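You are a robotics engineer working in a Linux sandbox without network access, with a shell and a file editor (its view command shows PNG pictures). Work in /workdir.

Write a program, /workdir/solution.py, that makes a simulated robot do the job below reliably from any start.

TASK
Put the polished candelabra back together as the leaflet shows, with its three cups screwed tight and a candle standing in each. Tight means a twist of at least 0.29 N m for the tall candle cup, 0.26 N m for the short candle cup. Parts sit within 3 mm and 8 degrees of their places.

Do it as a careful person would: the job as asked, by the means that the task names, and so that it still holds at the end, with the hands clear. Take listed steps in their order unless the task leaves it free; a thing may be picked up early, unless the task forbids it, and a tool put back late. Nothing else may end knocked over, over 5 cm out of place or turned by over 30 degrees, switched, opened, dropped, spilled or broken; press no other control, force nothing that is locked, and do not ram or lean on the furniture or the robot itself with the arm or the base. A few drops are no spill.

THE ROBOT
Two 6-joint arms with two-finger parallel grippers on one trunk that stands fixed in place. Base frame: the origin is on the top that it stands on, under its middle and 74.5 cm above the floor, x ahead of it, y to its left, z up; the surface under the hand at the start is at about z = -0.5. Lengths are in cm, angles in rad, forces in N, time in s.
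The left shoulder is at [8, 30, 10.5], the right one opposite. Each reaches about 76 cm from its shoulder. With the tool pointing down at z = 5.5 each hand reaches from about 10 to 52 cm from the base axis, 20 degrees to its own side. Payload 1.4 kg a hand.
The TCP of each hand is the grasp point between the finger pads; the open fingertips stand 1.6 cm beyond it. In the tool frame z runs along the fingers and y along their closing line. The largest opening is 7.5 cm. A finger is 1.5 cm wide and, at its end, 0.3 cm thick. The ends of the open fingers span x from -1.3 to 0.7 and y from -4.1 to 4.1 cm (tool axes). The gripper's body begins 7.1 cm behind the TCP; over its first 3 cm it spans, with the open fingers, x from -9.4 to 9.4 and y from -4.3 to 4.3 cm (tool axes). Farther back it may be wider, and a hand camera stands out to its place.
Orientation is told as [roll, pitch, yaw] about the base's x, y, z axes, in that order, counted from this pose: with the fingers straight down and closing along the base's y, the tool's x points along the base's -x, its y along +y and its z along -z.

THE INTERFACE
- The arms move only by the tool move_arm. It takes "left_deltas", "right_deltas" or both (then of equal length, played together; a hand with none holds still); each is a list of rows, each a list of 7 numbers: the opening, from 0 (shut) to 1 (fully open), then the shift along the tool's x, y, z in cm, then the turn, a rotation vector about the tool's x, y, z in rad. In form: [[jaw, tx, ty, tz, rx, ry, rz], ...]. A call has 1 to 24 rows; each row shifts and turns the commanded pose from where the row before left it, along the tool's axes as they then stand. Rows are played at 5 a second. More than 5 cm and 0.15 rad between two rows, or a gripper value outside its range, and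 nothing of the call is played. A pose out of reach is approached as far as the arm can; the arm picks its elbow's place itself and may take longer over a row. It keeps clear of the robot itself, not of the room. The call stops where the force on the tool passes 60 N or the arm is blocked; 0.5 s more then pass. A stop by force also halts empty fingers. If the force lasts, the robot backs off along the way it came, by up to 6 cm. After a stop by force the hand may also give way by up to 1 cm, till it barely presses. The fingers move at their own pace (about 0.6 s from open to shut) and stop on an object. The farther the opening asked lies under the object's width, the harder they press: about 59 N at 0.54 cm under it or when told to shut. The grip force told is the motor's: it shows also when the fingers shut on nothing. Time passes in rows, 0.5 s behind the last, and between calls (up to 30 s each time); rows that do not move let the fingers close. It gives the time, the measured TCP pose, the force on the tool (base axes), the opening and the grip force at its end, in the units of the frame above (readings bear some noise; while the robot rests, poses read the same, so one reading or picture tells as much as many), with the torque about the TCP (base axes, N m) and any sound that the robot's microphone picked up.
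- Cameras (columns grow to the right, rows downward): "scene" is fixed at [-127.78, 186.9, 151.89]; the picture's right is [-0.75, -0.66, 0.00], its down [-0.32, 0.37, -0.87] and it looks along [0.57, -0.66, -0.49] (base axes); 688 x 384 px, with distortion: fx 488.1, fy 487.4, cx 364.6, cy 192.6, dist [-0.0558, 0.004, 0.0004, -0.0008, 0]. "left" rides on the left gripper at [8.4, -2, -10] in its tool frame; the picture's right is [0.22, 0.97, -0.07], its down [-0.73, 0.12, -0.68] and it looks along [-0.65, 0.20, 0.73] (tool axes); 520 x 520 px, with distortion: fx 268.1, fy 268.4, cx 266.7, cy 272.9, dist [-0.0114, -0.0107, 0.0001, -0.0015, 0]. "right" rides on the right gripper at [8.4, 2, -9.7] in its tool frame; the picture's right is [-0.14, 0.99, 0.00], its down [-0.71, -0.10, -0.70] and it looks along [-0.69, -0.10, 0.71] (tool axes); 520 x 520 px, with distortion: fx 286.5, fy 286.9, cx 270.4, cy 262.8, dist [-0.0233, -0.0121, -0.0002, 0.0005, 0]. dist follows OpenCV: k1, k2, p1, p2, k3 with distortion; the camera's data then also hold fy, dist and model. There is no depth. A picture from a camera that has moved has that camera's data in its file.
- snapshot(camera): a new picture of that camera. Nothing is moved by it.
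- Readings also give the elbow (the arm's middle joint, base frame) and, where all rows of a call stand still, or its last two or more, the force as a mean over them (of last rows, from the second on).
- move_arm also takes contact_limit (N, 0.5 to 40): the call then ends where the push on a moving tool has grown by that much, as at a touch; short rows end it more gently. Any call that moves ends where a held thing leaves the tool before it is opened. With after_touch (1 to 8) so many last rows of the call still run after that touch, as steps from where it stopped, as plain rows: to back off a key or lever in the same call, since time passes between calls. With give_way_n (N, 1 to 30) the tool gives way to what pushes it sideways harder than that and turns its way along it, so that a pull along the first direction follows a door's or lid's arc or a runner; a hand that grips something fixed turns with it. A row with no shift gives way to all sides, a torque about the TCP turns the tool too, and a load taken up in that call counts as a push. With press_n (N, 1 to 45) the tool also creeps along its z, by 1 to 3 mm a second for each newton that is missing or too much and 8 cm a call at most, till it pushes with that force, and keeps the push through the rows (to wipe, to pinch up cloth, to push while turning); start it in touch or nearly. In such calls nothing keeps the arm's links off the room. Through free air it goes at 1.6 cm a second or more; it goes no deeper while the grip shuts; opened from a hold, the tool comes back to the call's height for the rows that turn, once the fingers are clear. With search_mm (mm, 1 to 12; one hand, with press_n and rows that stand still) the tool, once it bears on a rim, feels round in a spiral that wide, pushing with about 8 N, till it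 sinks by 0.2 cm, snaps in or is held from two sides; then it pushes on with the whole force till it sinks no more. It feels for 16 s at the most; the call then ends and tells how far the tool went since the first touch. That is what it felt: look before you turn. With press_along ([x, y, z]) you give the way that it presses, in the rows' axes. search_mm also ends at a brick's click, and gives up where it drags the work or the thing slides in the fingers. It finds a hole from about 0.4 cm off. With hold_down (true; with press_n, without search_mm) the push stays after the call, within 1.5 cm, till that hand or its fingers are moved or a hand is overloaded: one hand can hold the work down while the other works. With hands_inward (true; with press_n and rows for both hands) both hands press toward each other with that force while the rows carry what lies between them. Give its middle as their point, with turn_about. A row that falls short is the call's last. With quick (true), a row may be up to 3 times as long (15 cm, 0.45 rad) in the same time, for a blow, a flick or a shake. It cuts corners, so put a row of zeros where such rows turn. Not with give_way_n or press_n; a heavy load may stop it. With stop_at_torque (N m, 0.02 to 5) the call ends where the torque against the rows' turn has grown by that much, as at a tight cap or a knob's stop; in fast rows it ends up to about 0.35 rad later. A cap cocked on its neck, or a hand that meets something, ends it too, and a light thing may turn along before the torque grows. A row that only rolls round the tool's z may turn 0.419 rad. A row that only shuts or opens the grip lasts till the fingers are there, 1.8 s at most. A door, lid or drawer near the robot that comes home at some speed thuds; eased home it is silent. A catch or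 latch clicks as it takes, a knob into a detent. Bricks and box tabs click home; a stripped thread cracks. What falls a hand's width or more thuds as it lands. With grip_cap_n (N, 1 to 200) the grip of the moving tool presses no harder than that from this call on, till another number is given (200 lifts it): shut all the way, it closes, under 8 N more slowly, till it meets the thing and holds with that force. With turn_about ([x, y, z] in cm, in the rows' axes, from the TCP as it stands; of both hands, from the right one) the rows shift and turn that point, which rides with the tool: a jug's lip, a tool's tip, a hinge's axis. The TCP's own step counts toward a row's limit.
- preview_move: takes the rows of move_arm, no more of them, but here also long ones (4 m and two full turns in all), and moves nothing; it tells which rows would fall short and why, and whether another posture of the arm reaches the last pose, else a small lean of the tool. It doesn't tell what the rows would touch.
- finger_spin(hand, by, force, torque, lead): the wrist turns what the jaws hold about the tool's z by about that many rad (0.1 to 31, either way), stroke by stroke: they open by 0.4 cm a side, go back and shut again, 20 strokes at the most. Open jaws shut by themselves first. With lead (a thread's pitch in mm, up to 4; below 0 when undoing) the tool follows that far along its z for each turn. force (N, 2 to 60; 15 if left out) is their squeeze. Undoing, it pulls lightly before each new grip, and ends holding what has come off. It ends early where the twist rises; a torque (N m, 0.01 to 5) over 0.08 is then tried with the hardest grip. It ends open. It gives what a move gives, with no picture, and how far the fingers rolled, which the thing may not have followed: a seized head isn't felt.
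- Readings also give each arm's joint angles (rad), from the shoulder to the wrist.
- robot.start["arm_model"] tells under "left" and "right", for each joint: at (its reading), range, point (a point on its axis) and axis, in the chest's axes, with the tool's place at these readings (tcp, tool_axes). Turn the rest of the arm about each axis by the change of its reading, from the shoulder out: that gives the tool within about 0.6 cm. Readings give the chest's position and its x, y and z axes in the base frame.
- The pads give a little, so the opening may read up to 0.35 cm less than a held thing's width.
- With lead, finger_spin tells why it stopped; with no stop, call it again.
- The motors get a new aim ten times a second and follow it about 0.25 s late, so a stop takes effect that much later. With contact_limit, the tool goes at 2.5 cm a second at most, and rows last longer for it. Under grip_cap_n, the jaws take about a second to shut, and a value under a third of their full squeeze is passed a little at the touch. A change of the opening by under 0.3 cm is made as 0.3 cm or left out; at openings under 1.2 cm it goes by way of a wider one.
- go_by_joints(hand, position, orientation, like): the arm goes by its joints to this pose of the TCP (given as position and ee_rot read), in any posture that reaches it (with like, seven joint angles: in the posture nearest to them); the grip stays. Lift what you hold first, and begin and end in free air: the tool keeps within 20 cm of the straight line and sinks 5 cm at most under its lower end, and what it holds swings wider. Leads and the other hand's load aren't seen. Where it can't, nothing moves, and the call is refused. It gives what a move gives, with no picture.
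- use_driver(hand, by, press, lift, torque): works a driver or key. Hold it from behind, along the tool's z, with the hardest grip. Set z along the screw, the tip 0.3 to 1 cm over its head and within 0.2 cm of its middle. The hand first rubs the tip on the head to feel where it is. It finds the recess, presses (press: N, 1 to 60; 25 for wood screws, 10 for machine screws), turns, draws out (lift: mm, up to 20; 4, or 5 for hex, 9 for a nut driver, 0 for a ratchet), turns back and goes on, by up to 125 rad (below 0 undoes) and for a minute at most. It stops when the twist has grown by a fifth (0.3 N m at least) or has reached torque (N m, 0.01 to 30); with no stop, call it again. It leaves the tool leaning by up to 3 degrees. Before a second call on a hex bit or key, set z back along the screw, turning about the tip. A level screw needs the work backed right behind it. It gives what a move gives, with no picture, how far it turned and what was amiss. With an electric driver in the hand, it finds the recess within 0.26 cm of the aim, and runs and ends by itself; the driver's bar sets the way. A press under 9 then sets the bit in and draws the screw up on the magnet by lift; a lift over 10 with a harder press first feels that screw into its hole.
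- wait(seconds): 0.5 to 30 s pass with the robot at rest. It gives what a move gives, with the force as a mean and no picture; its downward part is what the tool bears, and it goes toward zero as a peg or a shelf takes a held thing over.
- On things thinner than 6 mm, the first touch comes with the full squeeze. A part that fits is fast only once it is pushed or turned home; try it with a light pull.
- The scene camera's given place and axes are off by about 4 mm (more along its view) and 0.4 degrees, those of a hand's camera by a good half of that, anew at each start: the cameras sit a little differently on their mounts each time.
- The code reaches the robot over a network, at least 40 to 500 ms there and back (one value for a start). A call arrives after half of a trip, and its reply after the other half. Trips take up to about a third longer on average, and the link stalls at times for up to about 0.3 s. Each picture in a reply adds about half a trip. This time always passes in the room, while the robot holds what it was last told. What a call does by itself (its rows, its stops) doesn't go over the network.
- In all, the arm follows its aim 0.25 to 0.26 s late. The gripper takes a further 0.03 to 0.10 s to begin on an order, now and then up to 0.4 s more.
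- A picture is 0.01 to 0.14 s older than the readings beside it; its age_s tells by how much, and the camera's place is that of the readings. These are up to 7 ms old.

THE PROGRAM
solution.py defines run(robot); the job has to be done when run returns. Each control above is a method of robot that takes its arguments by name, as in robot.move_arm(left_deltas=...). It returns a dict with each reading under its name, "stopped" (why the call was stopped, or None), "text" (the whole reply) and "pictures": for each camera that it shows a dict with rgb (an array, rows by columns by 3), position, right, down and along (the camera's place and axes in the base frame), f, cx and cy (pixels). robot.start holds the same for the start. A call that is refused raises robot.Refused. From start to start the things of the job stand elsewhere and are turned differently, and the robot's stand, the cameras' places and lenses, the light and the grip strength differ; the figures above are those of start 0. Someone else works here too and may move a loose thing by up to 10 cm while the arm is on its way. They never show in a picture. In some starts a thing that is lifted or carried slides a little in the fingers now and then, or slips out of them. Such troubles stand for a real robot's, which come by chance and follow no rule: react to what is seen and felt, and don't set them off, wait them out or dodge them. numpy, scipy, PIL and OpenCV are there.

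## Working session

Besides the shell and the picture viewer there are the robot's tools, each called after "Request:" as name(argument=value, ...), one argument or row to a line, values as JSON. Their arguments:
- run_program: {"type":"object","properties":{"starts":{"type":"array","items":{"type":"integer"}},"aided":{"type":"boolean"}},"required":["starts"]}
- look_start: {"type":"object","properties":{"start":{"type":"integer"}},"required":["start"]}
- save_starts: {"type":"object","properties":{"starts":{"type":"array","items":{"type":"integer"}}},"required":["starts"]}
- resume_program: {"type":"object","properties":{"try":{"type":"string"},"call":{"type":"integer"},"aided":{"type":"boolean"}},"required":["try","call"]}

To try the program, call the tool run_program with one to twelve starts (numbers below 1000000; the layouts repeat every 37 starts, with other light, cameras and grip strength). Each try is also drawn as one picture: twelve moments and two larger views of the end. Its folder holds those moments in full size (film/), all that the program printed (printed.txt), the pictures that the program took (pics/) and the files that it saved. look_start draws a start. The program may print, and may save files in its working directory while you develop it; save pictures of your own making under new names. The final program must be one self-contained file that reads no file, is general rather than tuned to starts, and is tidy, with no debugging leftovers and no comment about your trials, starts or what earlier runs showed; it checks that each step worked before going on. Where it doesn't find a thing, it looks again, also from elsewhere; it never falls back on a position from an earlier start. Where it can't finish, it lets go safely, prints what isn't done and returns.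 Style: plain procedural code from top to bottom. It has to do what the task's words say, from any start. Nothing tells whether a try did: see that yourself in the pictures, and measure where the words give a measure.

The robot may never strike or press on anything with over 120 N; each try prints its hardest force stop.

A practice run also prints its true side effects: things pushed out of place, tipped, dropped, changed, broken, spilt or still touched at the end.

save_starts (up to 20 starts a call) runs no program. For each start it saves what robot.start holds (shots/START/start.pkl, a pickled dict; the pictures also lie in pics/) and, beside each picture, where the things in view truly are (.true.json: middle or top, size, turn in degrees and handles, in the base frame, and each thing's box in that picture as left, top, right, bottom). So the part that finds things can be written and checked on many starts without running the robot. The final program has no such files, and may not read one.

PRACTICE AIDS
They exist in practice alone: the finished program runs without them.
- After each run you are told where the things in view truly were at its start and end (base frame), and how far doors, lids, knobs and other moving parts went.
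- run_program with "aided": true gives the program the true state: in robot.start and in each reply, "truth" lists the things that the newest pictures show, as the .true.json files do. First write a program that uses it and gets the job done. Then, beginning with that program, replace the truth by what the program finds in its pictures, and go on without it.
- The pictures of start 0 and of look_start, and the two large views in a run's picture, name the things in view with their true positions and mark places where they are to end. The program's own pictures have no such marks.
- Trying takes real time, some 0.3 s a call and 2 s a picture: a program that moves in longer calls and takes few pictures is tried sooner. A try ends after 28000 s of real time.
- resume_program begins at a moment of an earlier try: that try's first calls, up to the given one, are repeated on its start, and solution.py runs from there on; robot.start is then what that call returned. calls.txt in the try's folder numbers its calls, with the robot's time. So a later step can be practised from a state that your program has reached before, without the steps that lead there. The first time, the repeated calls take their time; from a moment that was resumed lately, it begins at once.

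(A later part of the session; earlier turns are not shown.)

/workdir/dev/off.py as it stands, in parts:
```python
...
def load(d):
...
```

```bash
cd /workdir/dev; cat src/i_grip.py src/j_fetch.py
```

```text
# ---------------------------------------------------------------- choosing grips

STEM_TOP, PAN_FLOOR, CUP_DEPTH, THREAD = COLLAR_TOP + 5.72, 0.25, 1.8, 0.43

# The leaflet's steps: the kind of part, what carries it, its seat there, and how far it goes down onto or into that.
STEPS = {
    'stem': ('stem', 'foot', (0, 0, COLLAR_TOP), ROD_TOP - COLLAR_TOP),
    'arm': ('arm', 'foot', (0, 0, STEM_TOP), ROD_TOP - STEM_TOP),
    'tall cup': ('tall cup', 'foot', (0, 0, STEM_TOP + HUB_TOP), ROD_TOP - STEM_TOP - HUB_TOP),
    'left pan': ('pan', 'arm', (-STUD_X, 0, HUB_TOP), STUD_TOP - HUB_TOP),
    'right pan': ('pan', 'arm', (STUD_X, 0, HUB_TOP), STUD_TOP - HUB_TOP),
    'left cup': ('short cup', 'arm', (-STUD_X, 0, HUB_TOP + PAN_FLOOR), STUD_TOP - HUB_TOP - PAN_FLOOR),
    'right cup': ('short cup', 'arm', (STUD_X, 0, HUB_TOP + PAN_FLOOR), STUD_TOP - HUB_TOP - PAN_FLOOR),
    'left candle': ('candle', 'left cup', (0, 0, 3.8 - CUP_DEPTH), CUP_DEPTH),
    'middle candle': ('candle', 'tall cup', (0, 0, 5.2 - CUP_DEPTH), CUP_DEPTH),
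    'right candle': ('candle', 'right cup', (0, 0, 3.8 - CUP_DEPTH), CUP_DEPTH),
}
MOUNTED = set()

# A grip: the height on the part's axis where it is held, the x and z of the pads that come there, the width there,
# the tilt about the closing line (0 is along the axis; more brings the camera down) and the closing line's own slope.
TILTS = np.arange(-3.1, 3.15, 0.1)
WAISTS = {'stem': [(2.2, -0.1, 0.4, 3.5)], 'arm': [(0.95, 0.15, 1.0, 2.7)], 'arm end': [(0.75, 0.15, 1.0, 2.7)],
          'tall cup': [(4.4, 0, 0.6, 3.0), (2.65, -0.1, 0.4, 4.7)], 'short cup': [(2.9, 0, 0.6, 3.0)],
          'pan': [(0.95, 0.15, 1.0, 5.0)], 'candle': [(6.5, -0.2, 0.2, 2.0), (6.0, 0, 0.9, 2.0)]}
LENGTHS = {'stem': 5.72, 'tall cup': 5.2, 'short cup': 3.8}
GRIPS = {kind: np.array([[*waist, tilt, 0] for waist in waists for tilt in TILTS]
                        + [[LENGTHS[kind] / 2, 0, 0.8, LENGTHS[kind], 0, s * np.pi / 2] for s in (1, -1) if kind in LENGTHS])
         for kind, waists in WAISTS.items()}
AROUND = np.radians(np.arange(0, 360, 10))
HOVER, SPARE = 5.0, 1.6


def seat(name):
    """The part of a step as it is to sit."""
    kind, carrier, place, _ = STEPS[name]
    return dict(THINGS[carrier], kind=kind, p=to_world(THINGS[carrier], place))


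def entry_depth(name):
    return STEPS[name][3] * THINGS['foot']['size']


def grip_poses(thing, around, grips):
    """Tool poses that hold a thing with grips, turned around its axis."""
    height, x, z, _, tilt, slope = np.moveaxis(np.asarray(grips, float), -1, 0)
    R = thing['R'] @ about(2, around) @ about(0, slope) @ about(1, -tilt) @ DOWN
    return to_world(thing, height[..., None] * UP) - R[..., 0] * x[..., None] - R[..., 2] * z[..., None], R


def way_out(R):
    """The steepest direction in which open fingers slide past what lies between them."""
    return unit(UP - R[..., 1] * R[..., 2:, 1])


def rate_poses(hand, p, R, widths, lift, bodies=(), ignore=()):
    """How well an arm can come down to tool poses and close on the bodies there; -inf where it cannot."""
    margin = np.minimum(joint_margin(hand, p, R), joint_margin(hand, p + lift * way_out(R), R))
    slope = np.abs(R[:, 2, 1])
    rating = np.full(len(p), -np.inf)
    for width in np.unique(widths):
        good = np.nonzero((margin > 0.03) & (slope < 0.7) & (widths == width))[0]
        balls = hand_balls(hand, width + 0.5)
        good = good[distance_to(bodies, p[good, None] + balls[:, :3] @ inverse(R[good]), balls[:, 3]).min(1) > 0]
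        gap = np.full(len(good), 1.0)
        for height in np.linspace(0, lift, 3):
            if len(good):
                gap = np.minimum(gap, clearance(hand, p[good] + height * way_out(R[good]), R[good], width + SPARE,
                                                ignore=ignore, give=0.5, low=True))
                good, gap = good[gap > 0.05], gap[gap > 0.05]
        rating[good] = np.log(gap) + np.log(np.minimum(margin[good], 0.2) / 0.2)
    return rating - 3 * slope - 0.05 * norm(link_angles(hand, p, R)[:, 4:])


def turns_around(thing):
    return np.array([0, np.pi]) if thing['kind'] == 'arm' else AROUND + heading(thing['R'][2])


def rate_grips(hand, thing, lift, name):
    """Ratings of all grips (rows) and turns (columns) for a thing that stands in for the named one."""
    grips = GRIPS[thing['kind']]
    k, around = grid(np.arange(len(grips)), turns_around(thing))
    body = THINGS['arm'] if thing['kind'] == 'arm end' else thing
    rating = rate_poses(hand, *grip_poses(thing, around, grips[k]), grips[k, 3] * thing['size'], lift, [body], [name])
    return (rating - 0.4 * (k >= len(TILTS))).reshape(len(grips), -1)


def stopovers(name, thing):
    """Ways to set a thing down, upright or as it lies, on roomy spots of the board."""
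    spots = to_world(THINGS['board'], np.c_[tuple(grid(np.arange(-26, 27, 2), np.arange(-10, 9, 2), [0]))])
    room = distance_to([THINGS[other] for other in THINGS.keys() - {'room', name}], spots + UP)
    kind, R = thing['kind'], thing['R']
    yaws = np.radians(np.arange(0, 360, 30))
    turns = about(2, yaws[:6]) if kind == 'arm' else [np.eye(3)]
    if kind not in ('arm', 'pan') and R[2, 2] < 0.9:
        turns += list(about(2, yaws) @ (R if R[2, 2] > -0.6 else about(1, np.radians(RESTS[kind][1]))))
    for _ in range(3):
        spot = spots[room.argmax()]
        if room.max() > 2.5:
            yield from (resting(kind, R, spot, thing['size']) for R in turns)
        room[norm(spots - spot) < 12] = 0


def plan_fetch(name):
    """The hand and grip for a step's part, and where to set it down first if no grip serves its seat as well."""
    def ratings(thing, lift=HOVER):
        return np.array([rate_grips(hand, thing, lift, name).max(1) for hand in SIDE])

    grips = GRIPS[STEPS[name][0]]
    # With a tilt near 0.6 the hand's camera sees the gap between the part and its seat.
    awkward = np.abs(grips[:, 4] - 0.6)
    here = ratings(THINGS[name])
    there = ratings(seat(name), entry_depth(name) + 2) - 0.8 * awkward - 8 * np.maximum(awkward - 0.5, 0)
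    best, stopover = here + there, None
    rating = best.max()
    for spot in stopovers(name, THINGS[name]) if rating < here.max() - 1.5 else ():
        between = ratings(spot)
        both = (here + between).max() + (between + there).max() - 1.3
        if both > rating:
            rating, best, stopover = both, here + between, spot
    if rating == -np.inf:
        raise Trouble('no hand can take the %s' % STEPS[name][0])
    side, k = np.unravel_index(best.argmax(), best.shape)
    hand = list(SIDE)[side]
    log('plan', name, hand, grips[k], '%.1f' % rating, stopover and (stopover['p'], stopover['R'][:, 2]))  #dev
    return hand, turns_around(THINGS[name])[rate_grips(hand, THINGS[name], HOVER, name)[k].argmax()], grips[k], stopover


# ---------------------------------------------------------------- picking up and setting down

def all_but(*names):
    return [thing for name, thing in THINGS.items() if name not in names + ('room',)]


def held_thing(hand, tool=None):
    p, R = tool or (ARM[hand]['p'], ARM[hand]['R'])
    return dict(HELD[hand], p=p + R @ HELD[hand]['p'], R=R @ HELD[hand]['R'])


def note_held(hand, thing, tool):
    HELD[hand] = dict(thing, p=(thing['p'] - tool[0]) @ tool[1], R=tool[1].T @ thing['R'])


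def is_upright(thing):
    return thing['R'][2, 2] > 0.97


def close_on(robot, hand, thing, width):
    set_jaws(robot, hand, 0.0, grip_cap_n=25 if thing['kind'] == 'candle' else 200)
    if abs(ARM[hand]['width'] - width) > 0.6:
        set_jaws(robot, hand, 0.0)
    if abs(ARM[hand]['width'] - width) > 0.6:
        log('bad width', rd(hand))  #dev
        raise Trouble('the fingers did not close on the %s' % thing['kind'])


def let_go(robot, hand):
    """Takes the strain off what a hand holds, and opens the fingers."""
    arm = ARM[hand]
    glide(robot, hand, arm['p'], arm['R'])
    HELD[hand] = None
    set_jaws(robot, hand, min(arm['width'] + SPARE, FULL_OPENING))
    arm['sag'] = np.zeros(6)


def back_off(robot, hand, distance=HOVER):
    """Draws a hand up and away, as far as it can go."""
    arm = ARM[hand]
    p = arm['p'] + np.linspace(0, distance, 11)[:, None] * way_out(arm['R'])
    R = np.tile(arm['R'], (11, 1, 1))
    gaps = clearance(hand, p, R, arm['width'])
    free = np.cumprod((joint_margin(hand, p, R) > 0) & (gaps > min(gaps[0], 0) - 0.3)).sum()
    if free > 1:
        sure(glide(robot, hand, p[free - 1], arm['R']))


def pick_up(robot, hand, name, around, grip):
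    thing, arm = THINGS[name], ARM[hand]
    width = grip[3] * thing['size']
    p, R = grip_poses(thing, around, grip)
    travel(robot, hand, motor_angles(hand, p + HOVER * way_out(R), R), min(width + SPARE, FULL_OPENING))
    spread = leeway(0.5, 0.05, 0.01 if is_upright(thing) else 0.05, 0.15)
    for _ in range(2):
        seen, rating = find_again(thing, [take_view(robot, hand)], all_but(name), spread)
        log('pick look', name, DEV['nv'] - 1, '%.2f' % rating, diff(seen, thing))  #dev
        if rating < 0.45:
            raise Trouble('the %s is no longer where it was' % thing['kind'])
        if thing['kind'] != 'arm':
            seen['R'] = swing(thing['R'][:, 2], seen['R'][:, 2]) @ thing['R']
        height = (arm['p'] - p) @ way_out(R)
        THINGS[name] = thing = seen
        p, R = grip_poses(thing, around, grip)
        if height > 1:
            sure(glide(robot, hand, p + height * way_out(R), R))
        reach(robot, hand, p, R, tolerance=0.08)
    log('at grip', arm['p'] - p, rd(hand))  #dev
    close_on(robot, hand, thing, width)
    log('shut', arm['p'] - p, rd(hand))  #dev
    note_held(hand, THINGS.pop(name), (p, R))
    sure(glide(robot, hand, p + HOVER * way_out(R), R))
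    arm['sag'] = np.zeros(6)
    check_held(hand, [take_view(robot, hand)])


def check_held(hand, views):
    """Sees how the fingers hold their thing now. The first view is the hand's own."""
    was = held_thing(hand, views[0]['tool'])
    thing, rating = find_again(was, views, all_but(), leeway(0.4, 0.4, 0.15, 0.15))
    log('held', views[0]['n'], '%.2f' % rating, diff(thing, was))  #dev
    if rating < 0.35 or ARM[hand]['width'] < 1:
        raise Trouble('the %s is not in the fingers as it should be' % thing['kind'])
    note_held(hand, thing, views[0]['tool'])


def carry_over(robot, hand, goal, lift, room_to_turn=0):
    """Carries what a hand holds to above its goal, if wanted with room for some steps of clockwise turning."""
    R = goal['R'] @ about(2, turns_around(goal)) @ HELD[hand]['R'].T
    p = goal['p'] - R @ HELD[hand]['p']
    rating = rate_poses(hand, p, R, ARM[hand]['width'], lift)
    k = (rating + 0.2 * sum(np.maximum(np.roll(rating, step + 1), -5) for step in range(room_to_turn))).argmax()
    if rating[k] == -np.inf:
        raise Trouble('the %s cannot be put down as it is held' % goal['kind'])
    travel(robot, hand, motor_angles(hand, p[k] + lift * UP, R[k]))


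def pose_for(hand, goal):
    """The tool pose, near the present one, that puts the held thing at its goal."""
    now = held_thing(hand)['R']
    R = swing(now[:, 2], goal['R'][:, 2])
    if goal['kind'] == 'arm':
        R = about(2, wrap(heading(goal['R'][:, 0]) - heading(now[:, 0]), np.pi)) @ R
    R = R @ ARM[hand]['R']
    return goal['p'] - R @ HELD[hand]['p'], R


def lower(robot, hand, p, R):
    """Lowers the tool towards a pose, and a little past it, till what it holds bears on something."""
    arm = ARM[hand]
    start = height = arm['p'][2] - p[2]
    while height > -0.5:
        height -= 0.7 if 1 < height < start - 2.6 else 0.2
        stopped = follow(robot, hand, [p + height * UP], [R])['stopped']
        miss = arm['p'] - p - height * UP
        log('  down %.2f' % height, miss, rd(hand).split('F')[1])  #dev
        if stopped or miss[2] > 0.22:
            return
        if miss[2] < 0.1:
            trim(hand, p + height * UP, R, 0.5)


def set_down(robot, hand, goal):
    """Puts what a hand holds on the board. Gives the thing as it lies there."""
    carry_over(robot, hand, goal, HOVER)
    for height in 2.0, 0.6:
        check_held(hand, [take_view(robot, hand)])
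        p, R = pose_for(hand, goal)
        reach(robot, hand, p + height * UP, R, tolerance=0.1)
    lower(robot, hand, p, R)
    let_go(robot, hand)
    back_off(robot, hand)
    thing, rating = find_again(goal, [take_view(robot, hand)], all_but(), leeway(0.8, 0.05, 0.01 if is_upright(goal) else 0.08, 0.3))
    log('set down', DEV['nv'] - 1, '%.2f' % rating, diff(thing, goal))  #dev
    if rating < 0.45:
        raise Trouble('the %s did not stay where it was put' % goal['kind'])
    return thing


def fetch(robot, name):
    """Gets a step's part into a hand, with a grip that suits its seat. Gives the hand."""
    for _ in range(3):
        for hand in SIDE:
            park(robot, hand)
        hand, around, grip, stopover = plan_fetch(name)
        pick_up(robot, hand, name, around, grip)
        if stopover is None:
            return hand
        THINGS[name] = set_down(robot, hand, stopover)
    raise Trouble('the %s cannot be gripped to suit its seat' % STEPS[name][0])
```

```bash
cd /workdir/dev; cat src/k_mount.py src/l_run.py wrap.py main.py mk.sh
```

```text
# ---------------------------------------------------------------- putting parts on

# Where to try, around the place that the pictures give, when a part does not go on.
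PECKS = np.vstack([np.zeros((2, 3)), circle(0.07, 0, sides=5), circle(0.15, 0, sides=8)])


def move_with_load(name, thing):
    """Notes a new pose for a part of the candelabra and for all that it carries."""
    old = THINGS[name]
    for other in MOUNTED:
        if STEPS[other][1] == name:
            load = THINGS[other]
            move_with_load(other, dict(load, p=to_world(thing, to_local(old, load['p'])), R=thing['R'] @ old['R'].T @ load['R']))
    THINGS[name] = thing


def check_candelabra(views, held=()):
    """Sees where the foot stands now, and how the arm is turned on it."""
    for name, spread in ('foot', leeway(0.15, 0.03, yaw=0.05)), ('arm', leeway(0.05, 0.05, 0.003, 0.05)):
        if name == 'foot' or name in MOUNTED:
            thing = fit(THINGS[name], views, all_but(name) + list(held), spread, (10, 6, 3))
            log('  ', name, diff(thing, THINGS[name]), '%.2f' % likeness(thing, views, all_but(name) + list(held)), 'yaw %.1f' % np.degrees(heading(thing['R'][:, 0]) - heading(THINGS['board']['R'][:, 0])))  #dev
            move_with_load(name, thing)


def watch(robot, hand, name):
    """Brings the other hand's camera to where it sees a step's seat across the view of the working hand."""
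    p, R = pose_for(hand, seat(name))
    entry = seat(name)['p'] + entry_depth(name) * UP
    own = unit((camera_pose(hand, p, R, ERROR[hand])[0] - entry) * [1, 1, 0])

    def liking(offsets):
        return -3 * np.abs(unit(offsets) @ own) - 3 * np.abs(unit(offsets)[:, 2] - 0.25) - 0.15 * norm(offsets)

    ARM[hand]['claims'] = [(p + height * UP, R) for height in (0, HOVER)]
    there = look_at(robot, OTHER[hand], entry + 0.3 * UP, liking, (10, 26), [STEPS[name][1]])
    ARM[hand]['claims'] = []
    if not there:
        raise Trouble('the seat of the %s cannot be seen' % STEPS[name][0])
    o = camera_pose(OTHER[hand], ARM[OTHER[hand]]['p'], ARM[OTHER[hand]]['R'], ERROR[OTHER[hand]])[0] - entry; log('watch d %.1f along %.2f up %.2f' % (norm(o), unit(o) @ own, unit(o)[2]))  #dev


def measure(robot, hand, name):
    """Sees with both cameras how the held part stands to its seat. Gives the tool pose that would seat it."""
    kind, carrier, place, depth = STEPS[name]
    views = [take_view(robot, hand), take_view(robot, OTHER[hand])]
    held = held_thing(hand, views[0]['tool'])
    check_candelabra(views, [held])
    # A pan is hollow, so it hides no more of its stud than a lower, solid one would.
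    others = [dict(t, p=t['p'] - 0.45 * UP) if t['kind'] == 'pan' else t for t in all_but(carrier)] + [held]
    entry = to_world(THINGS[carrier], place + (depth - 0.8) * UP)
    near = fit(THINGS[carrier], views, others, leeway(0.15, 0.15), (6, 3, 2), entry)
    for view in views:
        shift = near['p'] - fit(near, [view], others, leeway(0.03, 0.08), (4, 2), entry)['p']
        view['p'] = view['p'] + shift
        log('   near', near['p'] - THINGS[carrier]['p'], 'view shift', shift)  #dev
    check_held(hand, views)
    shot(name, views, [near, held_thing(hand, views[0]['tool'])], entry + UP)  #dev
    return pose_for(hand, dict(near, kind=kind, p=to_world(near, place)))


def line_up(robot, hand, name, p, R):
    """Holds the part just over its entry. Gives the tool pose that would seat it."""
    above = (entry_depth(name) + 0.6) * UP
    for _ in range(4):
        reach(robot, hand, p + above, R)
        p, R = measure(robot, hand, name)
        miss = p + R @ HELD[hand]['p'] + above - held_thing(hand)['p']
        log('line up', miss, '%.1f' % np.degrees(norm(turn_vector(R @ ARM[hand]['R'].T))))  #dev
        if norm(miss[:2]) < 0.08 and norm(turn_vector(R @ ARM[hand]['R'].T)) < 0.03:
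            break
    reach(robot, hand, p + above, R)
    return p, R


def put_on(robot, hand, name):
    """Lowers the held part onto its seat, or a cup onto the start of its thread."""
    kind, arm = STEPS[name][0], ARM[hand]
    carry_over(robot, hand, seat(name), entry_depth(name) + 2, 6 if 'cup' in kind else 0)
    watch(robot, hand, name)
    p, R = measure(robot, hand, name)
    for peck in PECKS:
        p, R = line_up(robot, hand, name, p, R)
        lower(robot, hand, p + peck, R)
        p, R = measure(robot, hand, name)
        height = arm['p'][2] + (arm['R'] - R)[2] @ HELD[hand]['p'] - p[2]
        log('LOWERED', name, 'height %.2f' % height, 'peck', peck)  #dev
        if height < 0.4 + (THREAD if 'cup' in kind else 0):
            return
        glide(robot, hand, arm['p'] + max(entry_depth(name) + 0.6 - height, 0.5) * UP, arm['R'], 0.4)
    raise Trouble('the %s does not go on' % kind)


def leave_mounted(robot, hand, name):
    let_go(robot, hand)
    THINGS[name] = seat(name)
    MOUNTED.add(name)
    back_off(robot, hand)


def check_seated(robot, name):
    """Looks whether a part sits where it should."""
    views = [take_view(robot, hand) for hand in SIDE]
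    check_candelabra(views)
    goal = seat(name)
    thing, rating = find_again(goal, views, all_but(name), leeway(0.15, 0.3, 0.05, 0.1 if name == 'arm' else 1e-4))
    log('SEATED', name, '%.2f' % rating, diff(thing, goal), truth(robot, name)); shot(name + ' end', views, [thing], middle_of(thing))  #dev
    if rating < 0.35 or norm(thing['p'] - goal['p']) > 0.4 or angle_between(thing['R'][:, 2], UP) > 0.14:
        raise Trouble('the %s does not sit right' % goal['kind'])


# ---------------------------------------------------------------- screwing

# Well over the twists that the task asks for, since the reading is only reckoned from the motors.
TIGHT = 0.48


def far_end(name, helper):
    """What the helping hand holds while a cup is screwed on, and the name of the part that it belongs to."""
    if name != 'tall cup':
        return THINGS[helper + ' pan'], helper + ' pan'
    return dict(THINGS['arm'], kind='arm end', p=to_world(THINGS['arm'], [-SIDE[helper] * STUD_X, 0, 0])), 'arm'


def plan_screwing(name):
    """The working hand, its grip, its first turn around the cup and its stroke; then the helper's turn and grip."""
    plans = []
    for hand in SIDE if name == 'tall cup' else name.split()[:1]:
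        helper = OTHER[hand]
        handle, part = far_end(name, helper)
        holds, turns = GRIPS[handle['kind']], turns_around(handle)
        # The wrist gives way least along the fingers, so they should point the way that the arm's end pushes.
        rating = rate_grips(helper, handle, HOVER, part) + np.abs(np.outer(np.sin(holds[:, 4]), np.sin(turns)))
        for hold in np.argsort(-rating.ravel())[:40:8]:
            i, j = np.unravel_index(hold, rating.shape)
            if rating[i, j] > -np.inf:
                ARM[helper]['claims'] = [grip_poses(handle, turns[j], holds[i])]
                free = rate_grips(hand, THINGS[name], 3, name)[:len(TILTS)] > -2.2
                ARM[helper]['claims'] = []
                steps = np.cumprod([np.roll(free, step, 1) for step in range(20)], 0).sum(0) - 1
                k, first = np.unravel_index((steps - np.abs(TILTS[:, None] - 0.3)).argmax(), steps.shape)
                if steps[k, first] >= 3:
                    plans.append((steps[k, first] + 2 * rating[i, j], hand, GRIPS[THINGS[name]['kind']][k],
                                  turns_around(THINGS[name])[first], AROUND[steps[k, first]], turns[j], holds[i]))
    if not plans:
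        raise Trouble('there is no room to turn the %s' % name)
    return max(plans, key=lambda plan: plan[0])[1:]


def spun(centre, p, R, angles):
    """A pose turned clockwise about an upright axis."""
    Z = about(2, -np.asarray(angles, float))
    return centre + Z @ (p - centre), Z @ R


def twist(robot, hand, centre, span, idle):
    """One clockwise stroke with a light push. Gives the last twist that was felt, beyond the idle reading."""
    p, R = ARM[hand]['p'] - 0.2 * UP, ARM[hand]['R']
    reply = follow(robot, hand, *spun(centre, p, R, np.linspace(0, span, int(span / 0.13) + 2)), stop_at_torque=0.2)
    felt = reply[hand + '_ft_torque'][2] - idle
    log('  stroke %.2f of %.2f' % (-turn_vector(ARM[hand]['R'] @ R.T)[2], span), rd(hand).split('lag')[1], '| helper', rd(OTHER[hand]).split('lag')[1].split(' w ')[0])  #dev
    if reply['stopped']:
        angle, felt = wrap(heading(R[:, 1]) - heading(ARM[hand]['R'][:, 1]) - span / 2) + span / 2, 0.2
        while felt < TIGHT and angle < span + 0.1:
            angle += 0.02 + 0.25 * (TIGHT - max(felt, 0))
            felt = follow(robot, hand, *spun(centre, p, R, [angle]))[hand + '_ft_torque'][2] - idle
            log('  tighten %.2f %.2f felt %.2f' % (angle, -turn_vector(ARM[hand]['R'] @ R.T)[2], felt), rd(hand).split('lag')[1].split(' w ')[0], '| helper', rd(OTHER[hand]).split('lag')[1].split(' w ')[0])  #dev
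    return felt


def start_thread(robot, hand, name):
    """Turns a cup onto its thread with the grip that brought it, while it is still held straight."""
    park(robot, OTHER[hand])
    arm, centre = ARM[hand], held_thing(hand)['p']
    angles = np.arange(0.1, 1.6, 0.1)
    free = np.cumprod(rate_poses(hand, *spun(centre, arm['p'], arm['R'], angles), arm['width'], 3) > -3).sum()
    if free:
        twist(robot, hand, centre, angles[free - 1], 0)


def screw_tight(robot, name):
    """Screws a cup down stroke by stroke, while the other hand keeps the candelabra from turning along."""
    for hand in SIDE:
        park(robot, hand)
    hand, grip, first, span, hold_turn, hold = plan_screwing(name)
    log('screw plan', hand, grip[4], first, span, hold_turn, hold[4])  #dev
    helper = OTHER[hand]
    size = THINGS[name]['size']
    p, R = grip_poses(far_end(name, helper)[0], hold_turn, hold)
    travel(robot, helper, motor_angles(helper, p + HOVER * UP, R), hold[3] * size + SPARE)
    for _ in range(2):
        check_candelabra([take_view(robot, helper)])
        reach(robot, helper, *grip_poses(far_end(name, helper)[0], hold_turn, hold), tolerance=0.08)
    close_on(robot, helper, far_end(name, helper)[0], hold[3] * size)
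    log('helper', rd(helper), truth(robot, name))  #dev
    p, R = grip_poses(THINGS[name], first, grip)
    travel(robot, hand, motor_angles(hand, p + 3 * UP, R), grip[3] * size + SPARE)
    cup, readings = dict(THINGS[name], p=THINGS[name]['p'] + THREAD * UP), [0.03]
    for stroke in range(int(50 / span)):
        if stroke % 4 == 0:
            was = cup  #dev
            cup = fit(cup, [take_view(robot, side) for side in SIDE], all_but(name), leeway(0.15, 0.15), (8, 4, 2))
            log('cup', diff(cup, was), truth(robot, name))  #dev
        p, R = grip_poses(cup, first, grip)
        reach(robot, hand, p, R, tolerance=0.12)
        close_on(robot, hand, cup, grip[3] * size)
        idle = np.clip(np.median(readings), 0, 0.15)
        readings.append(idle + twist(robot, hand, cup['p'], span, idle))
        if readings[-1] - idle >= TIGHT: DEV['x'] = hand, cup; save('tight ' + name)  #dev
        let_go(robot, hand)
        if readings[-1] - idle >= TIGHT:
            let_go(robot, helper)
            back_off(robot, hand, 3)
            back_off(robot, helper, 3)
            return
        sure(follow(robot, hand, *spun(cup['p'], p, R, np.linspace(span, 0, int(span / 0.14) + 2)[1:])))
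    raise Trouble('the %s does not get tight' % name)


# ---------------------------------------------------------------- the job

# Motor angles of the right arm, for either arm, from which its camera sees the table from many sides.
SURVEY = [[-0.12, -0.56, 1.98, 1.3, 0.4, 1.48], [0.52, 0.56, 1.17, 1.35, -1.0, 1.71], [-0.21, -0.23, 2.09, 1.12, -1.1, 1.68],
          [0.55, -0.37, 2.35, 0.2, -0.82, 1.4], [0.58, 0.29, 1.53, 1.38, -1.13, 0.0], [1.12, 0.02, 1.47, 1.25, -0.1, -0.99],
          [1.41, -0.24, 2.15, 1.13, 0.95, -1.57], [-0.16, -0.33, 1.87, 1.42, 0.12, -1.78]]
RACK_HOLES = [(19.05, 9.45, 0), (24.3, 9.45, 0), (29.55, 9.45, 0)]


def begin(robot):
    note_readings(robot.start)
    for hand, arm in ARM.items():
        arm.update(aim=read_pose(robot.start, hand), opening=FULL_OPENING, sag=np.zeros(6), claims=[])
        note_mount(robot.start, hand)


def survey(robot):
    """Calibrates the arms from views all over the table, and finds the board and the robot's own stand."""
    views = []
    for hand in SIDE:
        sweep(robot, hand, np.array([ARM[hand]['q'][0], 0.2, 1.25, 1.3, 0, 0]))
        sweep(robot, hand, mirrored(hand, PARK))
    for hand in SIDE:
        for q in SURVEY:
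            sweep(robot, hand, mirrored(hand, q))
            views.append(take_view(robot, hand))
        sweep(robot, hand, mirrored(hand, PARK))
    if calibrate(views) > 0.003:
        raise Trouble('the pictures do not fit together')
    board = find_board(views)
    level_frame(board, views)
    for hand, arm in ARM.items():
        arm['p'], arm['R'] = true_pose(hand, arm['q'])
    for view in views:
        view['hands'] = hand_things(*view['tool'], view['width'])
    table = board['p'][2] - BOARD_THICKNESS
    THINGS.update(board=board, room=dict(board, kind='room'), foot=dict(board, kind='foot'),
                  mast=make_thing('mast', [0, 0, table], np.eye(3)))
    for hand in SIDE:
        column = make_thing('column', [*shoulder(hand)[:2], table], np.eye(3))
        plate = fit(dict(column, kind='plate'), views, [column], leeway(0.5, 0.1, yaw=0.01), (8, 5, 3))
        THINGS.update({hand + ' plate': plate, hand + ' column': dict(plate, kind='column')})
    log('board', board['p'], board['size'], [THINGS[h + ' plate']['p'] for h in SIDE])  #dev
    return views


def look_around(robot):
    """New views all over the table."""
    views = []
    for hand in SIDE:
        for q in mirrored(hand, SURVEY + RANDOM.normal(0, 0.04, (len(SURVEY), 6))):
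            if clearance(hand, *true_pose(hand, q[None]), FULL_OPENING)[0] > 2.5:
                travel(robot, hand, q, FULL_OPENING)
                views.append(take_view(robot, hand))
        park(robot, hand)
    return views


def take_stock(views):
    """Finds the candelabra and all parts that are not on it yet."""
    board = THINGS['board']
    wanted = [name for name in STEPS if name not in MOUNTED]
    for name in wanted:
        THINGS.pop(name, None)
    check_candelabra(nearest_views(views, middle_of(THINGS['foot']), 6))
    kinds, found = [STEPS[name][0] for name in wanted], []
    for hole in RACK_HOLES:
        rating, candle = judged(dict(board, kind='candle', p=to_world(board, hole)), views, all_but())
        log('candle %.2f' % rating, to_local(board, candle['p']), candle['R'][:, 2])  #dev
        if rating > 0.55 and 'candle' in kinds:
            found.append(candle)
            kinds.remove('candle')
    found += find_things(views, kinds, board, all_but() + found)
    found.sort(key=lambda thing: -thing['p'][1])
    for name in wanted:
        kinds = [thing['kind'] for thing in found]
        if STEPS[name][0] in kinds:
            THINGS[name] = found.pop(kinds.index(STEPS[name][0]))
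            log('found', name, middle_of(THINGS[name]), THINGS[name]['R'][:, 2])  #dev


def make_safe(robot):
    """Sets down what is held, opens the hands and takes them clear."""
    for hand, arm in ARM.items():
        arm['claims'] = []
        if arm['opening'] == 0 and (HELD[hand] is None or arm['width'] < 0.5):
            let_go(robot, hand)
        back_off(robot, hand)
    for hand in sorted(SIDE, key=lambda hand: HELD[hand] is not None):
        if HELD[hand]:
            for spot in stopovers(None, held_thing(hand)):
                try:
                    set_down(robot, hand, spot)
                except Trouble as trouble:
                    log('TROUBLE in make_safe', trouble)  #dev
                if HELD[hand] is None:
                    break
        park(robot, hand)


def mount(robot, name):
    if name not in THINGS:
        raise Trouble('no %s was found' % STEPS[name][0])
    if name not in MOUNTED:
        hand = fetch(robot, name)
        put_on(robot, hand, name)
        if 'cup' in name:
            start_thread(robot, hand, name)
        leave_mounted(robot, hand, name)
    if 'cup' in name:
        save('before screwing ' + name)  #dev
        screw_tight(robot, name)
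    check_seated(robot, name)

# ================= dev wrapper
import pickle, os, time, traceback, glob
np.set_printoptions(precision=2, suppress=True, linewidth=200)
cv2.setNumThreads(1)
DEV = {'calls': 0, 'clock': 0, 'nv': 0, 'tag': '', 'done': []}
def log(*a): print('[%d %.0fs c%.0f]' % (DEV['calls'], DEV['clock'], time.process_time()), *a, file=open('log.txt', 'a'), flush=True)
class Spy:
    def __init__(s, robot): s.r = robot; s.start = robot.start; s.Refused = robot.Refused
    def __getattr__(s, name):
        def call(**kw):
            r = getattr(s.r, name)(**kw); DEV['calls'] += 1; DEV['clock'] = r.get('clock', DEV['clock'])
            if r.get('truth'): DEV['truths'] = (DEV.get('truths', []) + [r['truth']])[-2:]
            if name != 'snapshot':
                DEV['r'] = r
                pickle.dump((DEV['calls'], name, kw, {h: ARM[h].get('aim') for h in SIDE}, {k: v for k, v in r.items() if k not in ('pictures', 'truth')}), open('moves.pkl', 'ab'))
                if r.get('stopped') or said(r): log('SAID', r['stopped'], said(r)[:300])
            return r
        return call
def said(r): return ' '.join(l for l in r['text'].split('\n') if not l.startswith(('left_', 'right_', 'chest', 'clock', 'stops so far')) and 'joints allow' not in l).strip()
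_take_view = take_view
def take_view(robot, hand):
    v = _take_view(robot, hand); v['n'] = DEV['nv']; DEV['nv'] += 1
    d = {k: v[k] for k in ('hand', 'K', 'width', 'q', 'hands', 'n')}
    d.update(rgb=cv2.imencode('.png', v['rgb'])[1], tag=DEV['tag'], call=DEV['calls'], things=dict(THINGS), held=dict(HELD), truth=DEV.get('truths', [None])[-1], mounted=set(MOUNTED),
             arm={h: dict(ARM[h]) for h in SIDE})
    os.makedirs('v', exist_ok=True); pickle.dump(d, open('v/%03d.pkl' % v['n'], 'wb'))
    return v
def overlay(v,things,centre,half,sz=300,others=()):
    c,z=project(v,np.array(centre,float)); r=half*v['K'][0,0]/z*norm(centre-v['p'])/z; k=sz/(2*r)
    up=project(v,centre+UP*.5)[0]-c; a=np.arctan2(up[0],-up[1]) if norm(up)>.15*r/half*.5 else np.pi
    A=k*np.array([[np.cos(a),np.sin(a)],[-np.sin(a),np.cos(a)]]); M=np.c_[A,sz/2-A@c]
    im=cv2.warpAffine(v['rgb'][:,:,::-1].copy(),M,(sz,sz),flags=cv2.INTER_CUBIC)
    for i,t in enumerate(things):
        e=outline(v,t,[o for o in things if o is not t]+list(others))
        for p in e['pixels']@A.T+M[:,2]: cv2.circle(im,(int(p[0]*16),int(p[1]*16)),14,[(255,0,255),(255,255,0),(0,0,255),(255,0,0)][i%4],-1,cv2.LINE_AA,4)
    return im
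def shot(tag, views, things, centre):
    os.makedirs('o', exist_ok=True); others = [THINGS[n] for n in MOUNTED if all(THINGS[n]['kind'] != t['kind'] for t in things)]
    im = np.hstack([overlay(v, things, centre, 3.2, 260, others) for v in views]); cv2.putText(im, '%d %s' % (views[0]['n'], tag), (3, 13), 0, .45, (255, 255, 255), 1)
    cv2.imwrite('o/%03d %s.png' % (views[0]['n'], tag), im)
def diff(a, b): return '%s %s' % (a['p'] - b['p'], np.degrees(turn_vector(a['R'] @ b['R'].T)).round(1))
KIND = {'turned stem': 'stem', 'scrolled arm': 'arm', 'tall candle cup': 'tall cup', 'short candle cup': 'short cup', 'drip pan': 'pan', 'short striped candle': 'candle', 'candelabra foot': 'foot'}
def truth(robot, name):
    T = [t for x in DEV.get('truths', []) for t in x if t['name'] in KIND]; o = []
    for n in dict.fromkeys([name, 'arm', 'foot']):
        c = [t for t in T[::-1] if n in THINGS and KIND[t['name']] == THINGS[n]['kind'] and norm(t['centre'] - middle_of(THINGS[n])) < 4]
        if c: o.append('%s %s y%s t%s' % (n, c[0]['centre'], c[0]['yaw'], c[0]['tilt']))
    return ' TRUE ' + ' '.join(o) if o else ''
STATE = ['THINGS', 'HELD', 'ARM', 'MOUNT', 'ERROR', 'WHITE', 'WOOD_YELLOW', 'DEV', 'MOUNTED']
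def save(tag):
    log('SAVE', tag); pickle.dump({k: globals()[k] for k in STATE}, open('state_%d.pkl' % DEV['calls'], 'wb')); pickle.dump((MOUNT, ERROR, WHITE, WOOD_YELLOW), open('cal.pkl', 'wb'))
def restore(robot):
    for f in sorted(glob.glob('/workdir/runs/*/state_*.pkl'), reverse=True):
        s = pickle.load(open(f, 'rb')); r = s['DEV']['r']
        if abs(r['clock'] - robot.start.get('clock', -99)) < 8 and all(norm(np.array(r[h + '_position']) - robot.start[h + '_position']) < 0.05 for h in SIDE):
            for k in STATE: globals()[k].update(s[k])
            pickle.dump((MOUNT, ERROR, WHITE, WOOD_YELLOW), open('cal.pkl', 'wb')); note_readings(robot.start); log('restored', f, robot.start['clock']); return True
    raise RuntimeError('no state for %s' % robot.start['text'])
def rd(h, r=None):
    r = r or DEV['r']; a = ARM[h]
    return 'lag %s F %s T %s w %.2f g %.0f' % (read_pose(r, h)[0] - a['aim'][0], np.array(r[h + '_ft_force']), np.array(r[h + '_ft_torque']), a['width'], r[h + '_grasp_force'])
def run(robot):
    robot = Spy(robot)
    try:
        if robot.start.get('clock', 1) > 0: restore(robot)
        else:
            begin(robot); DEV['tag'] = 'survey'; take_stock(survey(robot)); save('survey')
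        for name in STEPS:
            if name in DEV['done']: continue
            DEV['tag'] = name
            for attempt in range(3):
                try:
                    if attempt: make_safe(robot); take_stock(look_around(robot))
                    mount(robot, name); break
                except Trouble as e:
                    log('TROUBLE', name, e)
                    if 'sit right' in str(e): break
            else: break
            DEV['done'].append(name)
            for h in SIDE: park(robot, h)
            save('done ' + name)
        make_safe(robot)
    except Exception: log('CRASH', traceback.format_exc())
    log('END', DEV['done'])
#!/bin/sh
cd /workdir/dev; (echo "import os; os.environ['OMP_NUM_THREADS']='1'"; cat src/*.py wrap.py $1) > ../solution.py; python3 -c "
import time;t=time.time();exec(open('/workdir/solution.py').read());print('ok',round(time.time()-t,1))"
```

```bash
cd /workdir/dev; cat off.py sub.py; cat /tmp/t5.py; ls /workdir/runs | tail -30; ls /tmp/*.py
```

```text
import glob,pickle,sys,time,os
for _f in sorted(glob.glob('/workdir/dev/src/*.py')): exec(compile(open(_f).read(),_f,'exec'))
np.set_printoptions(precision=2,suppress=True,linewidth=200)
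def load(d):
    sh,M,E=pickle.load(open(d+'/shots.pkl','rb'))[:3]
    MOUNT.update(M); ERROR.update({h:np.r_[E[h],np.zeros(6)][:24] for h in E}); V=[]
    for s in sh:
        pic=dict(s['pic']); pic['rgb']=cv2.imdecode(pic['rgb'],1)
        v=make_view(s['h'],pic,s['r'][s['h']+'_gripper_width']); v['s']=s; V.append(v); o=OTHER[s['h']]
        v['hands']=hand_things(*v['tool'],v['width'])+hand_things(*true_pose(o,backward(o,*read_pose(s['r'],o))),s['r'][o+'_gripper_width']); mark_open(v,hand_things(*v['tool'],v['width']))
    T={}
    for s in sh[:16]:
        for t in s['truth'] or []: T[t['name'],tuple(t['centre'])]=t
    return V,list(T.values())
def ortho(v,o,ex,ey,xr,yr,ppc,gridstep=1,lab=2):
    xs=np.arange(xr[0],xr[1],1/ppc); ys=np.arange(yr[1],yr[0],-1/ppc)
    P=np.array(o,float)+xs[None,:,None]*np.array(ex)+ys[:,None,None]*np.array(ey)
    uv,z=project(v,P); uv[z<0.5]=-9
    im=cv2.remap(v['rgb'][:,:,::-1].copy(),uv[...,0].astype('f4'),uv[...,1].astype('f4'),cv2.INTER_CUBIC)
    return addgrid(im,xr,yr,ppc,gridstep,lab) if gridstep else im
def addgrid(im,xr,yr,ppc,gridstep=1,lab=2):
    g=im.copy()
    for k in range(int(np.ceil(xr[0]/gridstep)),int(xr[1]/gridstep)+1):
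        u=int(round((k*gridstep-xr[0])*ppc)); cv2.line(g,(u,0),(u,9999),(255,255,0) if k%lab else (0,0,255),1)
    for k in range(int(np.ceil(yr[0]/gridstep)),int(yr[1]/gridstep)+1):
        u=int(round((yr[1]-k*gridstep)*ppc)); cv2.line(g,(0,u),(9999,u),(255,255,0) if k%lab else (0,0,255),1)
    im=cv2.addWeighted(im,.72,g,.28,0)
    for k in range(-200,200,lab):
        cv2.putText(im,'%g'%(k*gridstep),(int((k*gridstep-xr[0])*ppc),12),0,.4,(255,0,255),1); cv2.putText(im,'%g'%(k*gridstep),(0,int((yr[1]-k*gridstep)*ppc)),0,.4,(255,0,255),1)
    return im
def tile(ims,cols,out='/tmp/a.png'):
    H=max(i.shape[0] for i in ims);W=max(i.shape[1] for i in ims)
    o=np.zeros(((len(ims)+cols-1)//cols*H,cols*W,3),np.uint8)
    for k,i in enumerate(ims): o[k//cols*H:k//cols*H+i.shape[0],k%cols*W:k%cols*W+i.shape[1]]=i
    cv2.imwrite(out,o)
def overlay(v,things,centre,half,sz=300,others=()):
    """crop around a world point, half in cm"""
    c,z=project(v,np.array(centre,float)); r=half*v['K'][0,0]/z*norm(centre-v['p'])/z; k=sz/(2*r)
    up=project(v,centre+UP*.5)[0]-c; a=np.arctan2(up[0],-up[1]) if norm(up)>.15*r/half*.5 else np.pi
    A=k*np.array([[np.cos(a),np.sin(a)],[-np.sin(a),np.cos(a)]]); M=np.c_[A,sz/2-A@c]
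    im=cv2.warpAffine(v['rgb'][:,:,::-1].copy(),M,(sz,sz),flags=cv2.INTER_CUBIC)
    for i,t in enumerate(things):
        e=outline(v,t,[o for o in things if o is not t]+list(others))
        for p in e['pixels']@A.T+M[:,2]: cv2.circle(im,(int(p[0]*16),int(p[1]*16)),14,[(255,0,255),(255,255,0),(0,0,255),(255,0,0)][i%4],-1,cv2.LINE_AA,4)
    return im
def near_views(V,c,n=4):
    c=np.array(c,float)
    ok=[v for v in V if np.isfinite(seen_values(v,v['open'],c[None]))[0]]
    return sorted(ok,key=lambda v:norm(v['p']-c))[:n]
def loadv(d,ns=None):
    d=d if '/' in d else '/workdir/runs/'+d
    for a,b in zip((MOUNT,ERROR,WHITE,WOOD_YELLOW),pickle.load(open(d+'/cal.pkl','rb'))): a.update(b)
    V=[]; ERROR.update({h:np.r_[ERROR[h],0,0,0][:24] for h in SIDE})
    for f in sorted(glob.glob(d+'/v/*.pkl')):
        if ns is not None and int(f[-7:-4]) not in ns: continue
        v=pickle.load(open(f,'rb')); v['rgb']=cv2.imdecode(v['rgb'],1); place_view(v,np.zeros(6))
        if v['tag']=='survey':
            v['hands']=[t for h in SIDE for t in hand_things(*true_pose(h,v['arm'][h]['q']),v['arm'][h]['width'])]
        mark_open(v,hand_things(*v['tool'],v['width'])); mark_colours(v); V.append(v)
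    return V
def moves(d):
    d=d if '/' in d else '/workdir/runs/'+d
    f=open(d+'/moves.pkl','rb');o=[]
    while True:
        try: o.append(pickle.load(f))
        except EOFError: return o
def label(im,s):
    cv2.putText(im,str(s),(3,13),0,.45,(0,0,0),3); cv2.putText(im,str(s),(3,13),0,.45,(255,255,255),1); return im
KIND = {'turned stem': 'stem', 'scrolled arm': 'arm', 'tall candle cup': 'tall cup', 'short candle cup': 'short cup', 'drip pan': 'pan', 'short striped candle': 'candle', 'candelabra foot': 'foot'}
def truth_in(b,T):
    tb=[t for t in T if t['name']=='candelabra foot'][0]
    o=np.array(tb['centre'][:2]+[tb['foot_top_z'][0]]); G=b['R']@about(2,-np.radians(tb['yaw']))
    return [dict(t,kind=KIND[t['name']],c=b['p']+G@(t['centre']-o),a=np.radians(t['yaw'])+heading(G[:,0])) for t in T if t['name'] in KIND]
def loadall(d):
    V,b,T,*c=pickle.load(open('/workdir/data/%s/all.pkl'%d,'rb'))
    for x,y in zip((MOUNT,ERROR,WHITE,WOOD_YELLOW),c): x.update(y)
    return V,b,truth_in(b,T)
def state(run,call):
    s=pickle.load(open('/workdir/runs/%s/state_%d.pkl'%(run,call),'rb')); THINGS.clear(); MOUNTED.clear()
    for k in s: globals().setdefault(k,{}).update(s[k])
def log(*a): print(*a)
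def sub(f,a,b):
    f='/workdir/dev/src/'+f if '/' not in f else f
    s=open(f).read(); assert s.count(a)==1,(f,a,s.count(a)); open(f,'w').write(s.replace(a,b))
def subdef(f,name,new):
    import re
    f='/workdir/dev/src/'+f if '/' not in f else f
    s=open(f).read(); m=re.search(r'^def %s\(.*?(?=^\S|\Z)'%name,s[0:].replace('def %s('%name,'def %s('%name),re.S|re.M)
    i=s.index('def %s('%name); m=re.compile(r'^\S',re.M).search(s,s.index('\n',i)+1); j=m.start() if m else len(s)
    open(f,'w').write(s[:i]+(new.strip('\n')+'\n\n\n' if new.strip() else '')+s[j:])
exec(open('/workdir/dev/off.py').read())
def setup(d):
    V,b,T=loadall(d); THINGS.clear()
    f='/workdir/data/%s/found.pkl'%d
    cand=[make_thing('candle',to_world(b,[x,9.45,0]),b['R'],b['size']) for x in (19.05,24.3,29.55)]
    if not os.path.exists(f): pickle.dump(find_things(V,['stem','arm','tall cup','pan','pan','short cup','short cup'],b,[b,dict(b,kind='foot')]+cand),open(f,'wb'))
    C=sorted(pickle.load(open(f,'rb'))+cand,key=lambda t:-t['p'][1])
    THINGS.update(board=b,room=dict(b,kind='room'),foot=dict(b,kind='foot'),mast=make_thing('mast',[0,0,b['p'][2]-.85],np.eye(3)))
    for h in SIDE:
        for k in 'plate','column': THINGS[h+' '+k]=make_thing(k,[5.9,30*SIDE[h]-.3,b['p'][2]-.85],np.eye(3))
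    for n,s in STEPS.items():
        k=[c['kind'] for c in C].index(s[0]); THINGS[n]=C.pop(k)
    for h in SIDE:
        q=mirrored(h,PARK); p,R=true_pose(h,q); ARM[h].update(q=q,p=p,R=R,width=7.5,claims=[])
    return V,T
if __name__=='__main__' and sys.argv[0].endswith('t5.py'):
  for d in sys.argv[1:]:
    V,T=setup(d); o=[]; t0=time.process_time()
    for n in STEPS:
        try:
            h,a,t,s,r=plan_fetch(n); o.append('%s %s %s %.1f%s'%(n[:1]+n.split()[-1][:3],h[0],'%.1f'%t[4]+('' if t[0]==WAISTS[STEPS[n][0]][0][0] else 'E' if t[5] else 'F'),r,' via%.0f'%np.degrees(np.arccos(s['R'][2,2])) if s else ''))
        except Trouble as e: o.append(n+' !!!')
        THINGS[n]=seat(n)
    print(d,' | '.join(o),'%.0fs'%(time.process_time()-t0),[round(t['foot_top_z'][0]-[u for u in T if u['kind']=='foot'][0]['foot_top_z'][0],1) for t in T if t['kind']=='candle'][:1],flush=True)
005_start4
005_start7
006_start5
006_start6
007_start0
007_start1
007_start10
007_start11
007_start2
007_start3
007_start4
007_start7
007_start8
007_start9
008_start0
008_start4
008_start8
009_start1
009_start2
009_start8
010_start8
011_start8
012_start8
013_start8
014_start8
016_start2
016_start8
016_start9
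017_start2
018_start2
/tmp/e.py
/tmp/mkall.py
/tmp/t.py
/tmp/t2.py
/tmp/t3.py
/tmp/t4.py
/tmp/t5.py
/tmp/t6.py
/tmp/t7.py
/tmp/v1.py
/tmp/v2.py
/tmp/v3.py
```

View /workdir/start0/pics/000_scene.png

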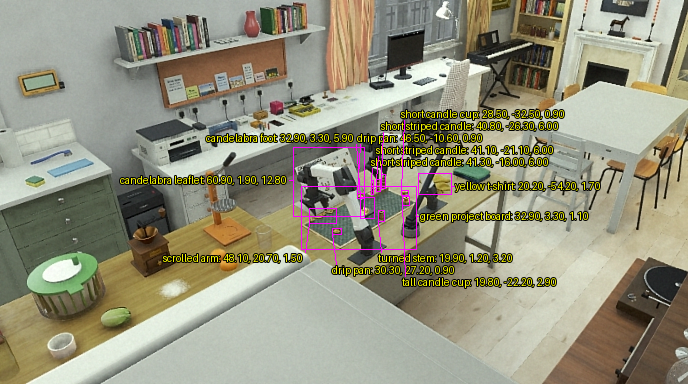

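```bash
cd /workdir/dev; cat /tmp/t7.py; cat exp5.py; cat /tmp/t6.py; python3 -c "
import pickle
d=pickle.load(open('/workdir/runs/018_start2/prev.pkl','rb'))
for x in d[:6]: print(x[0],x[1],x[2][0],x[4][:600])
"
```

```text
exec(open('/workdir/dev/off.py').read())
def cloud(V):
    o=[]
    for i,j,a,b in matched_rays(V):
        a,b=a@V[i]['R'].T,b@V[j]['R'].T; t=V[j]['p']-V[i]['p']; n=np.cross(a,b); s=(np.cross(t,b)*n).sum(1)/(n*n).sum(1)
        ok=(np.abs(unit(n)@t)<.1)&(s>3)&(norm(n)>.15); o.append((V[i]['p']+s[:,None]*a)[ok])
    return np.vstack(o)
for d in sys.argv[1:]:
    V,b,T,*c=pickle.load(open('/workdir/data/%s/all.pkl'%d,'rb')); P=(cloud(V)-b['p'])@b['R']/b['size']
    L=P[(P[:,1]>16.5)&(P[:,1]<45)&(P[:,2]>1)&(P[:,2]<30)&(abs(P[:,0])<40)]; best=(0,)
    for k in range(500):
        s=L[np.random.choice(len(L),3,replace=False)]; c=np.linalg.lstsq(np.c_[np.ones(3),s[:,0],s[:,2]],s[:,1],rcond=None)[0]; m=abs(c[0]+c[1]*L[:,0]+c[2]*L[:,2]-L[:,1])<.2
        if m.sum()>best[0]: best=m.sum(),c,L[m].min(0),L[m].max(0)
    tb=[t for t in T if 'foot' in t['name']][0]; G=about(2,np.radians(tb['yaw']))
    print(d,len(L),*best,b['p'],[((np.array(t['centre'])-tb['centre'])@G,t['size'],t['yaw']-tb['yaw']) for t in T if 'leaflet' in t['name']][:1])
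def run(robot):
    robot = Spy(robot); restore(robot); out = []
    for h in SIDE:
        s = SIDE[h]; n = 0
        while n < 130:
            tip = np.array([RANDOM.uniform(7, 17), s * RANDOM.uniform(-24, 44), 1.0]); R = turn(np.r_[RANDOM.normal(size=2) * 0.45, 0]) @ about(2, RANDOM.uniform(-3.2, 3.2)) @ DOWN
            hs = np.arange(6, -0.1, -0.4); P = tip + hs[:, None] * UP; Rs = np.tile(R, (len(P), 1, 1)); q = backward(h, P, Rs)
            if (q - JOINT_LOW).min() < 0.03 or (JOINT_HIGH - q).min() < 0.03 or q[:, 2].min() < 0.6: continue
            w = RANDOM.uniform(4, 6.5); a, b, _ = forward(h, np.linspace(aimed_angles(h), q[0], 9)[1:-1]); rows = []; lp, lR = ARM[h]['aim']
            for p, Q in zip(np.vstack([a, P]), np.vstack([b, Rs])):
                rows.append([w / 7.5, *((p - lp) @ lR).tolist(), *turn_vector(lR.T @ Q).tolist()]); lp, lR = p, Q
            t = robot.r.preview_move(**{h + '_deltas': rows})['text']; out.append((h, w, P, R, t)); n += 1
    pickle.dump(out, open('prev.pkl', 'wb'))
exec(open('/tmp/t5.py').read())
def why(n):
    th=THINGS[n]; print('==',d,n,middle_of(th),to_local(THINGS['board'],middle_of(th)),th['R'][:,2])
    for h in SIDE:
        for a in grip_turns(th)[:2]:
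            p,R=grip_poses(th,a+0*TILTS,TILTS); m=np.minimum(joint_margin(h,p,R),joint_margin(h,p+HOVER*UP,R)); o=[]
            for k in np.nonzero((m>0.03)&(R[:,2,2]<-.6))[0][::2]:
                balls=hand_balls(h,grip_width(th)+.5); own=distance_to([th],p[k]+balls[:,:3]@R[k].T,balls[:,3])
                balls=hand_balls(h,grip_width(th)+1.6); G={x:distance_to([THINGS[x]],p[k]+balls[:,:3]@R[k].T,balls[:,3]) for x in THINGS if x!=n}; x=min(G,key=lambda x:G[x].min())
                o.append('%.1f own%.2f %s%.2f#%d all%.2f'%(TILTS[k],own.min(),x,G[x].min(),G[x].argmin(),clearance(h,p[k:k+1],R[k:k+1],grip_width(th)+1.6,ignore=[n],give=.5,low=True)[0]))
            if o: print(h,'%.1f'%a,' | '.join(o))
for d,n in [('0','arm'),('0','left cup'),('1','right cup'),('7','tall cup'),('11','tall cup'),('10','left cup')]:
    setup(d)
    for x in STEPS:
        if x==n: break
        THINGS[x]=seat(x)
    why(n)
left 6.0396338853038305 [16.12755577 17.25123275  7.        ] left hand would fall short: row 14, 15, 16, 17, 18, 19, 20, 21, 22, 23 (row 14: the arm would meet the robot's body; short by 0.4 cm and 0.0 rad; no clear posture reaches the last pose from here; it does with the tool turned by [0.07, 0.209, 0.122] rad about the base axes)
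left 6.493024839473028 [ 8.24283276 21.6024602   7.        ] left hand would fall short: row 8, 9, 10, 11, 12, 13, 14, 15, 16, 17, 18, 19, 20, 21, 22, 23 (row 8: the arm would meet the robot's body; short by 1.0 cm and 0.052 rad; no clear posture reaches the last pose from here; it does with the tool turned by [0.175, 0.192, -0.035] rad about the base axes)
left 4.337741262556028 [16.80835339 22.61685494  7.        ] left hand would fall short: row 8, 9, 10, 11, 12, 13, 14, 15, 16, 17, 18, 19, 20, 21, 22, 23 (row 8: the arm would meet the robot's body; short by 3.6 cm and 0.157 rad; no clear posture reaches the last pose from here; it does with the tool turned by [0.297, 0.384, 0.192] rad about the base axes)
left 4.8447780637678335 [16.34043516  0.33007338  7.        ] every row is in reach
left 4.746740332047306 [7.52021301 3.50952511 7.        ] every row is in reach
left 5.063071562122689 [13.29108152 39.04650961  7.        ] left hand would fall short: row 6, 7, 8, 9, 10, 11, 12, 13, 14, 15, 16, 17, 18, 19, 20, 21, 22, 23 (row 6: the arm would meet the robot's body; short by 0.4 cm and 0.017 rad; no clear posture reaches the last pose from here)
```

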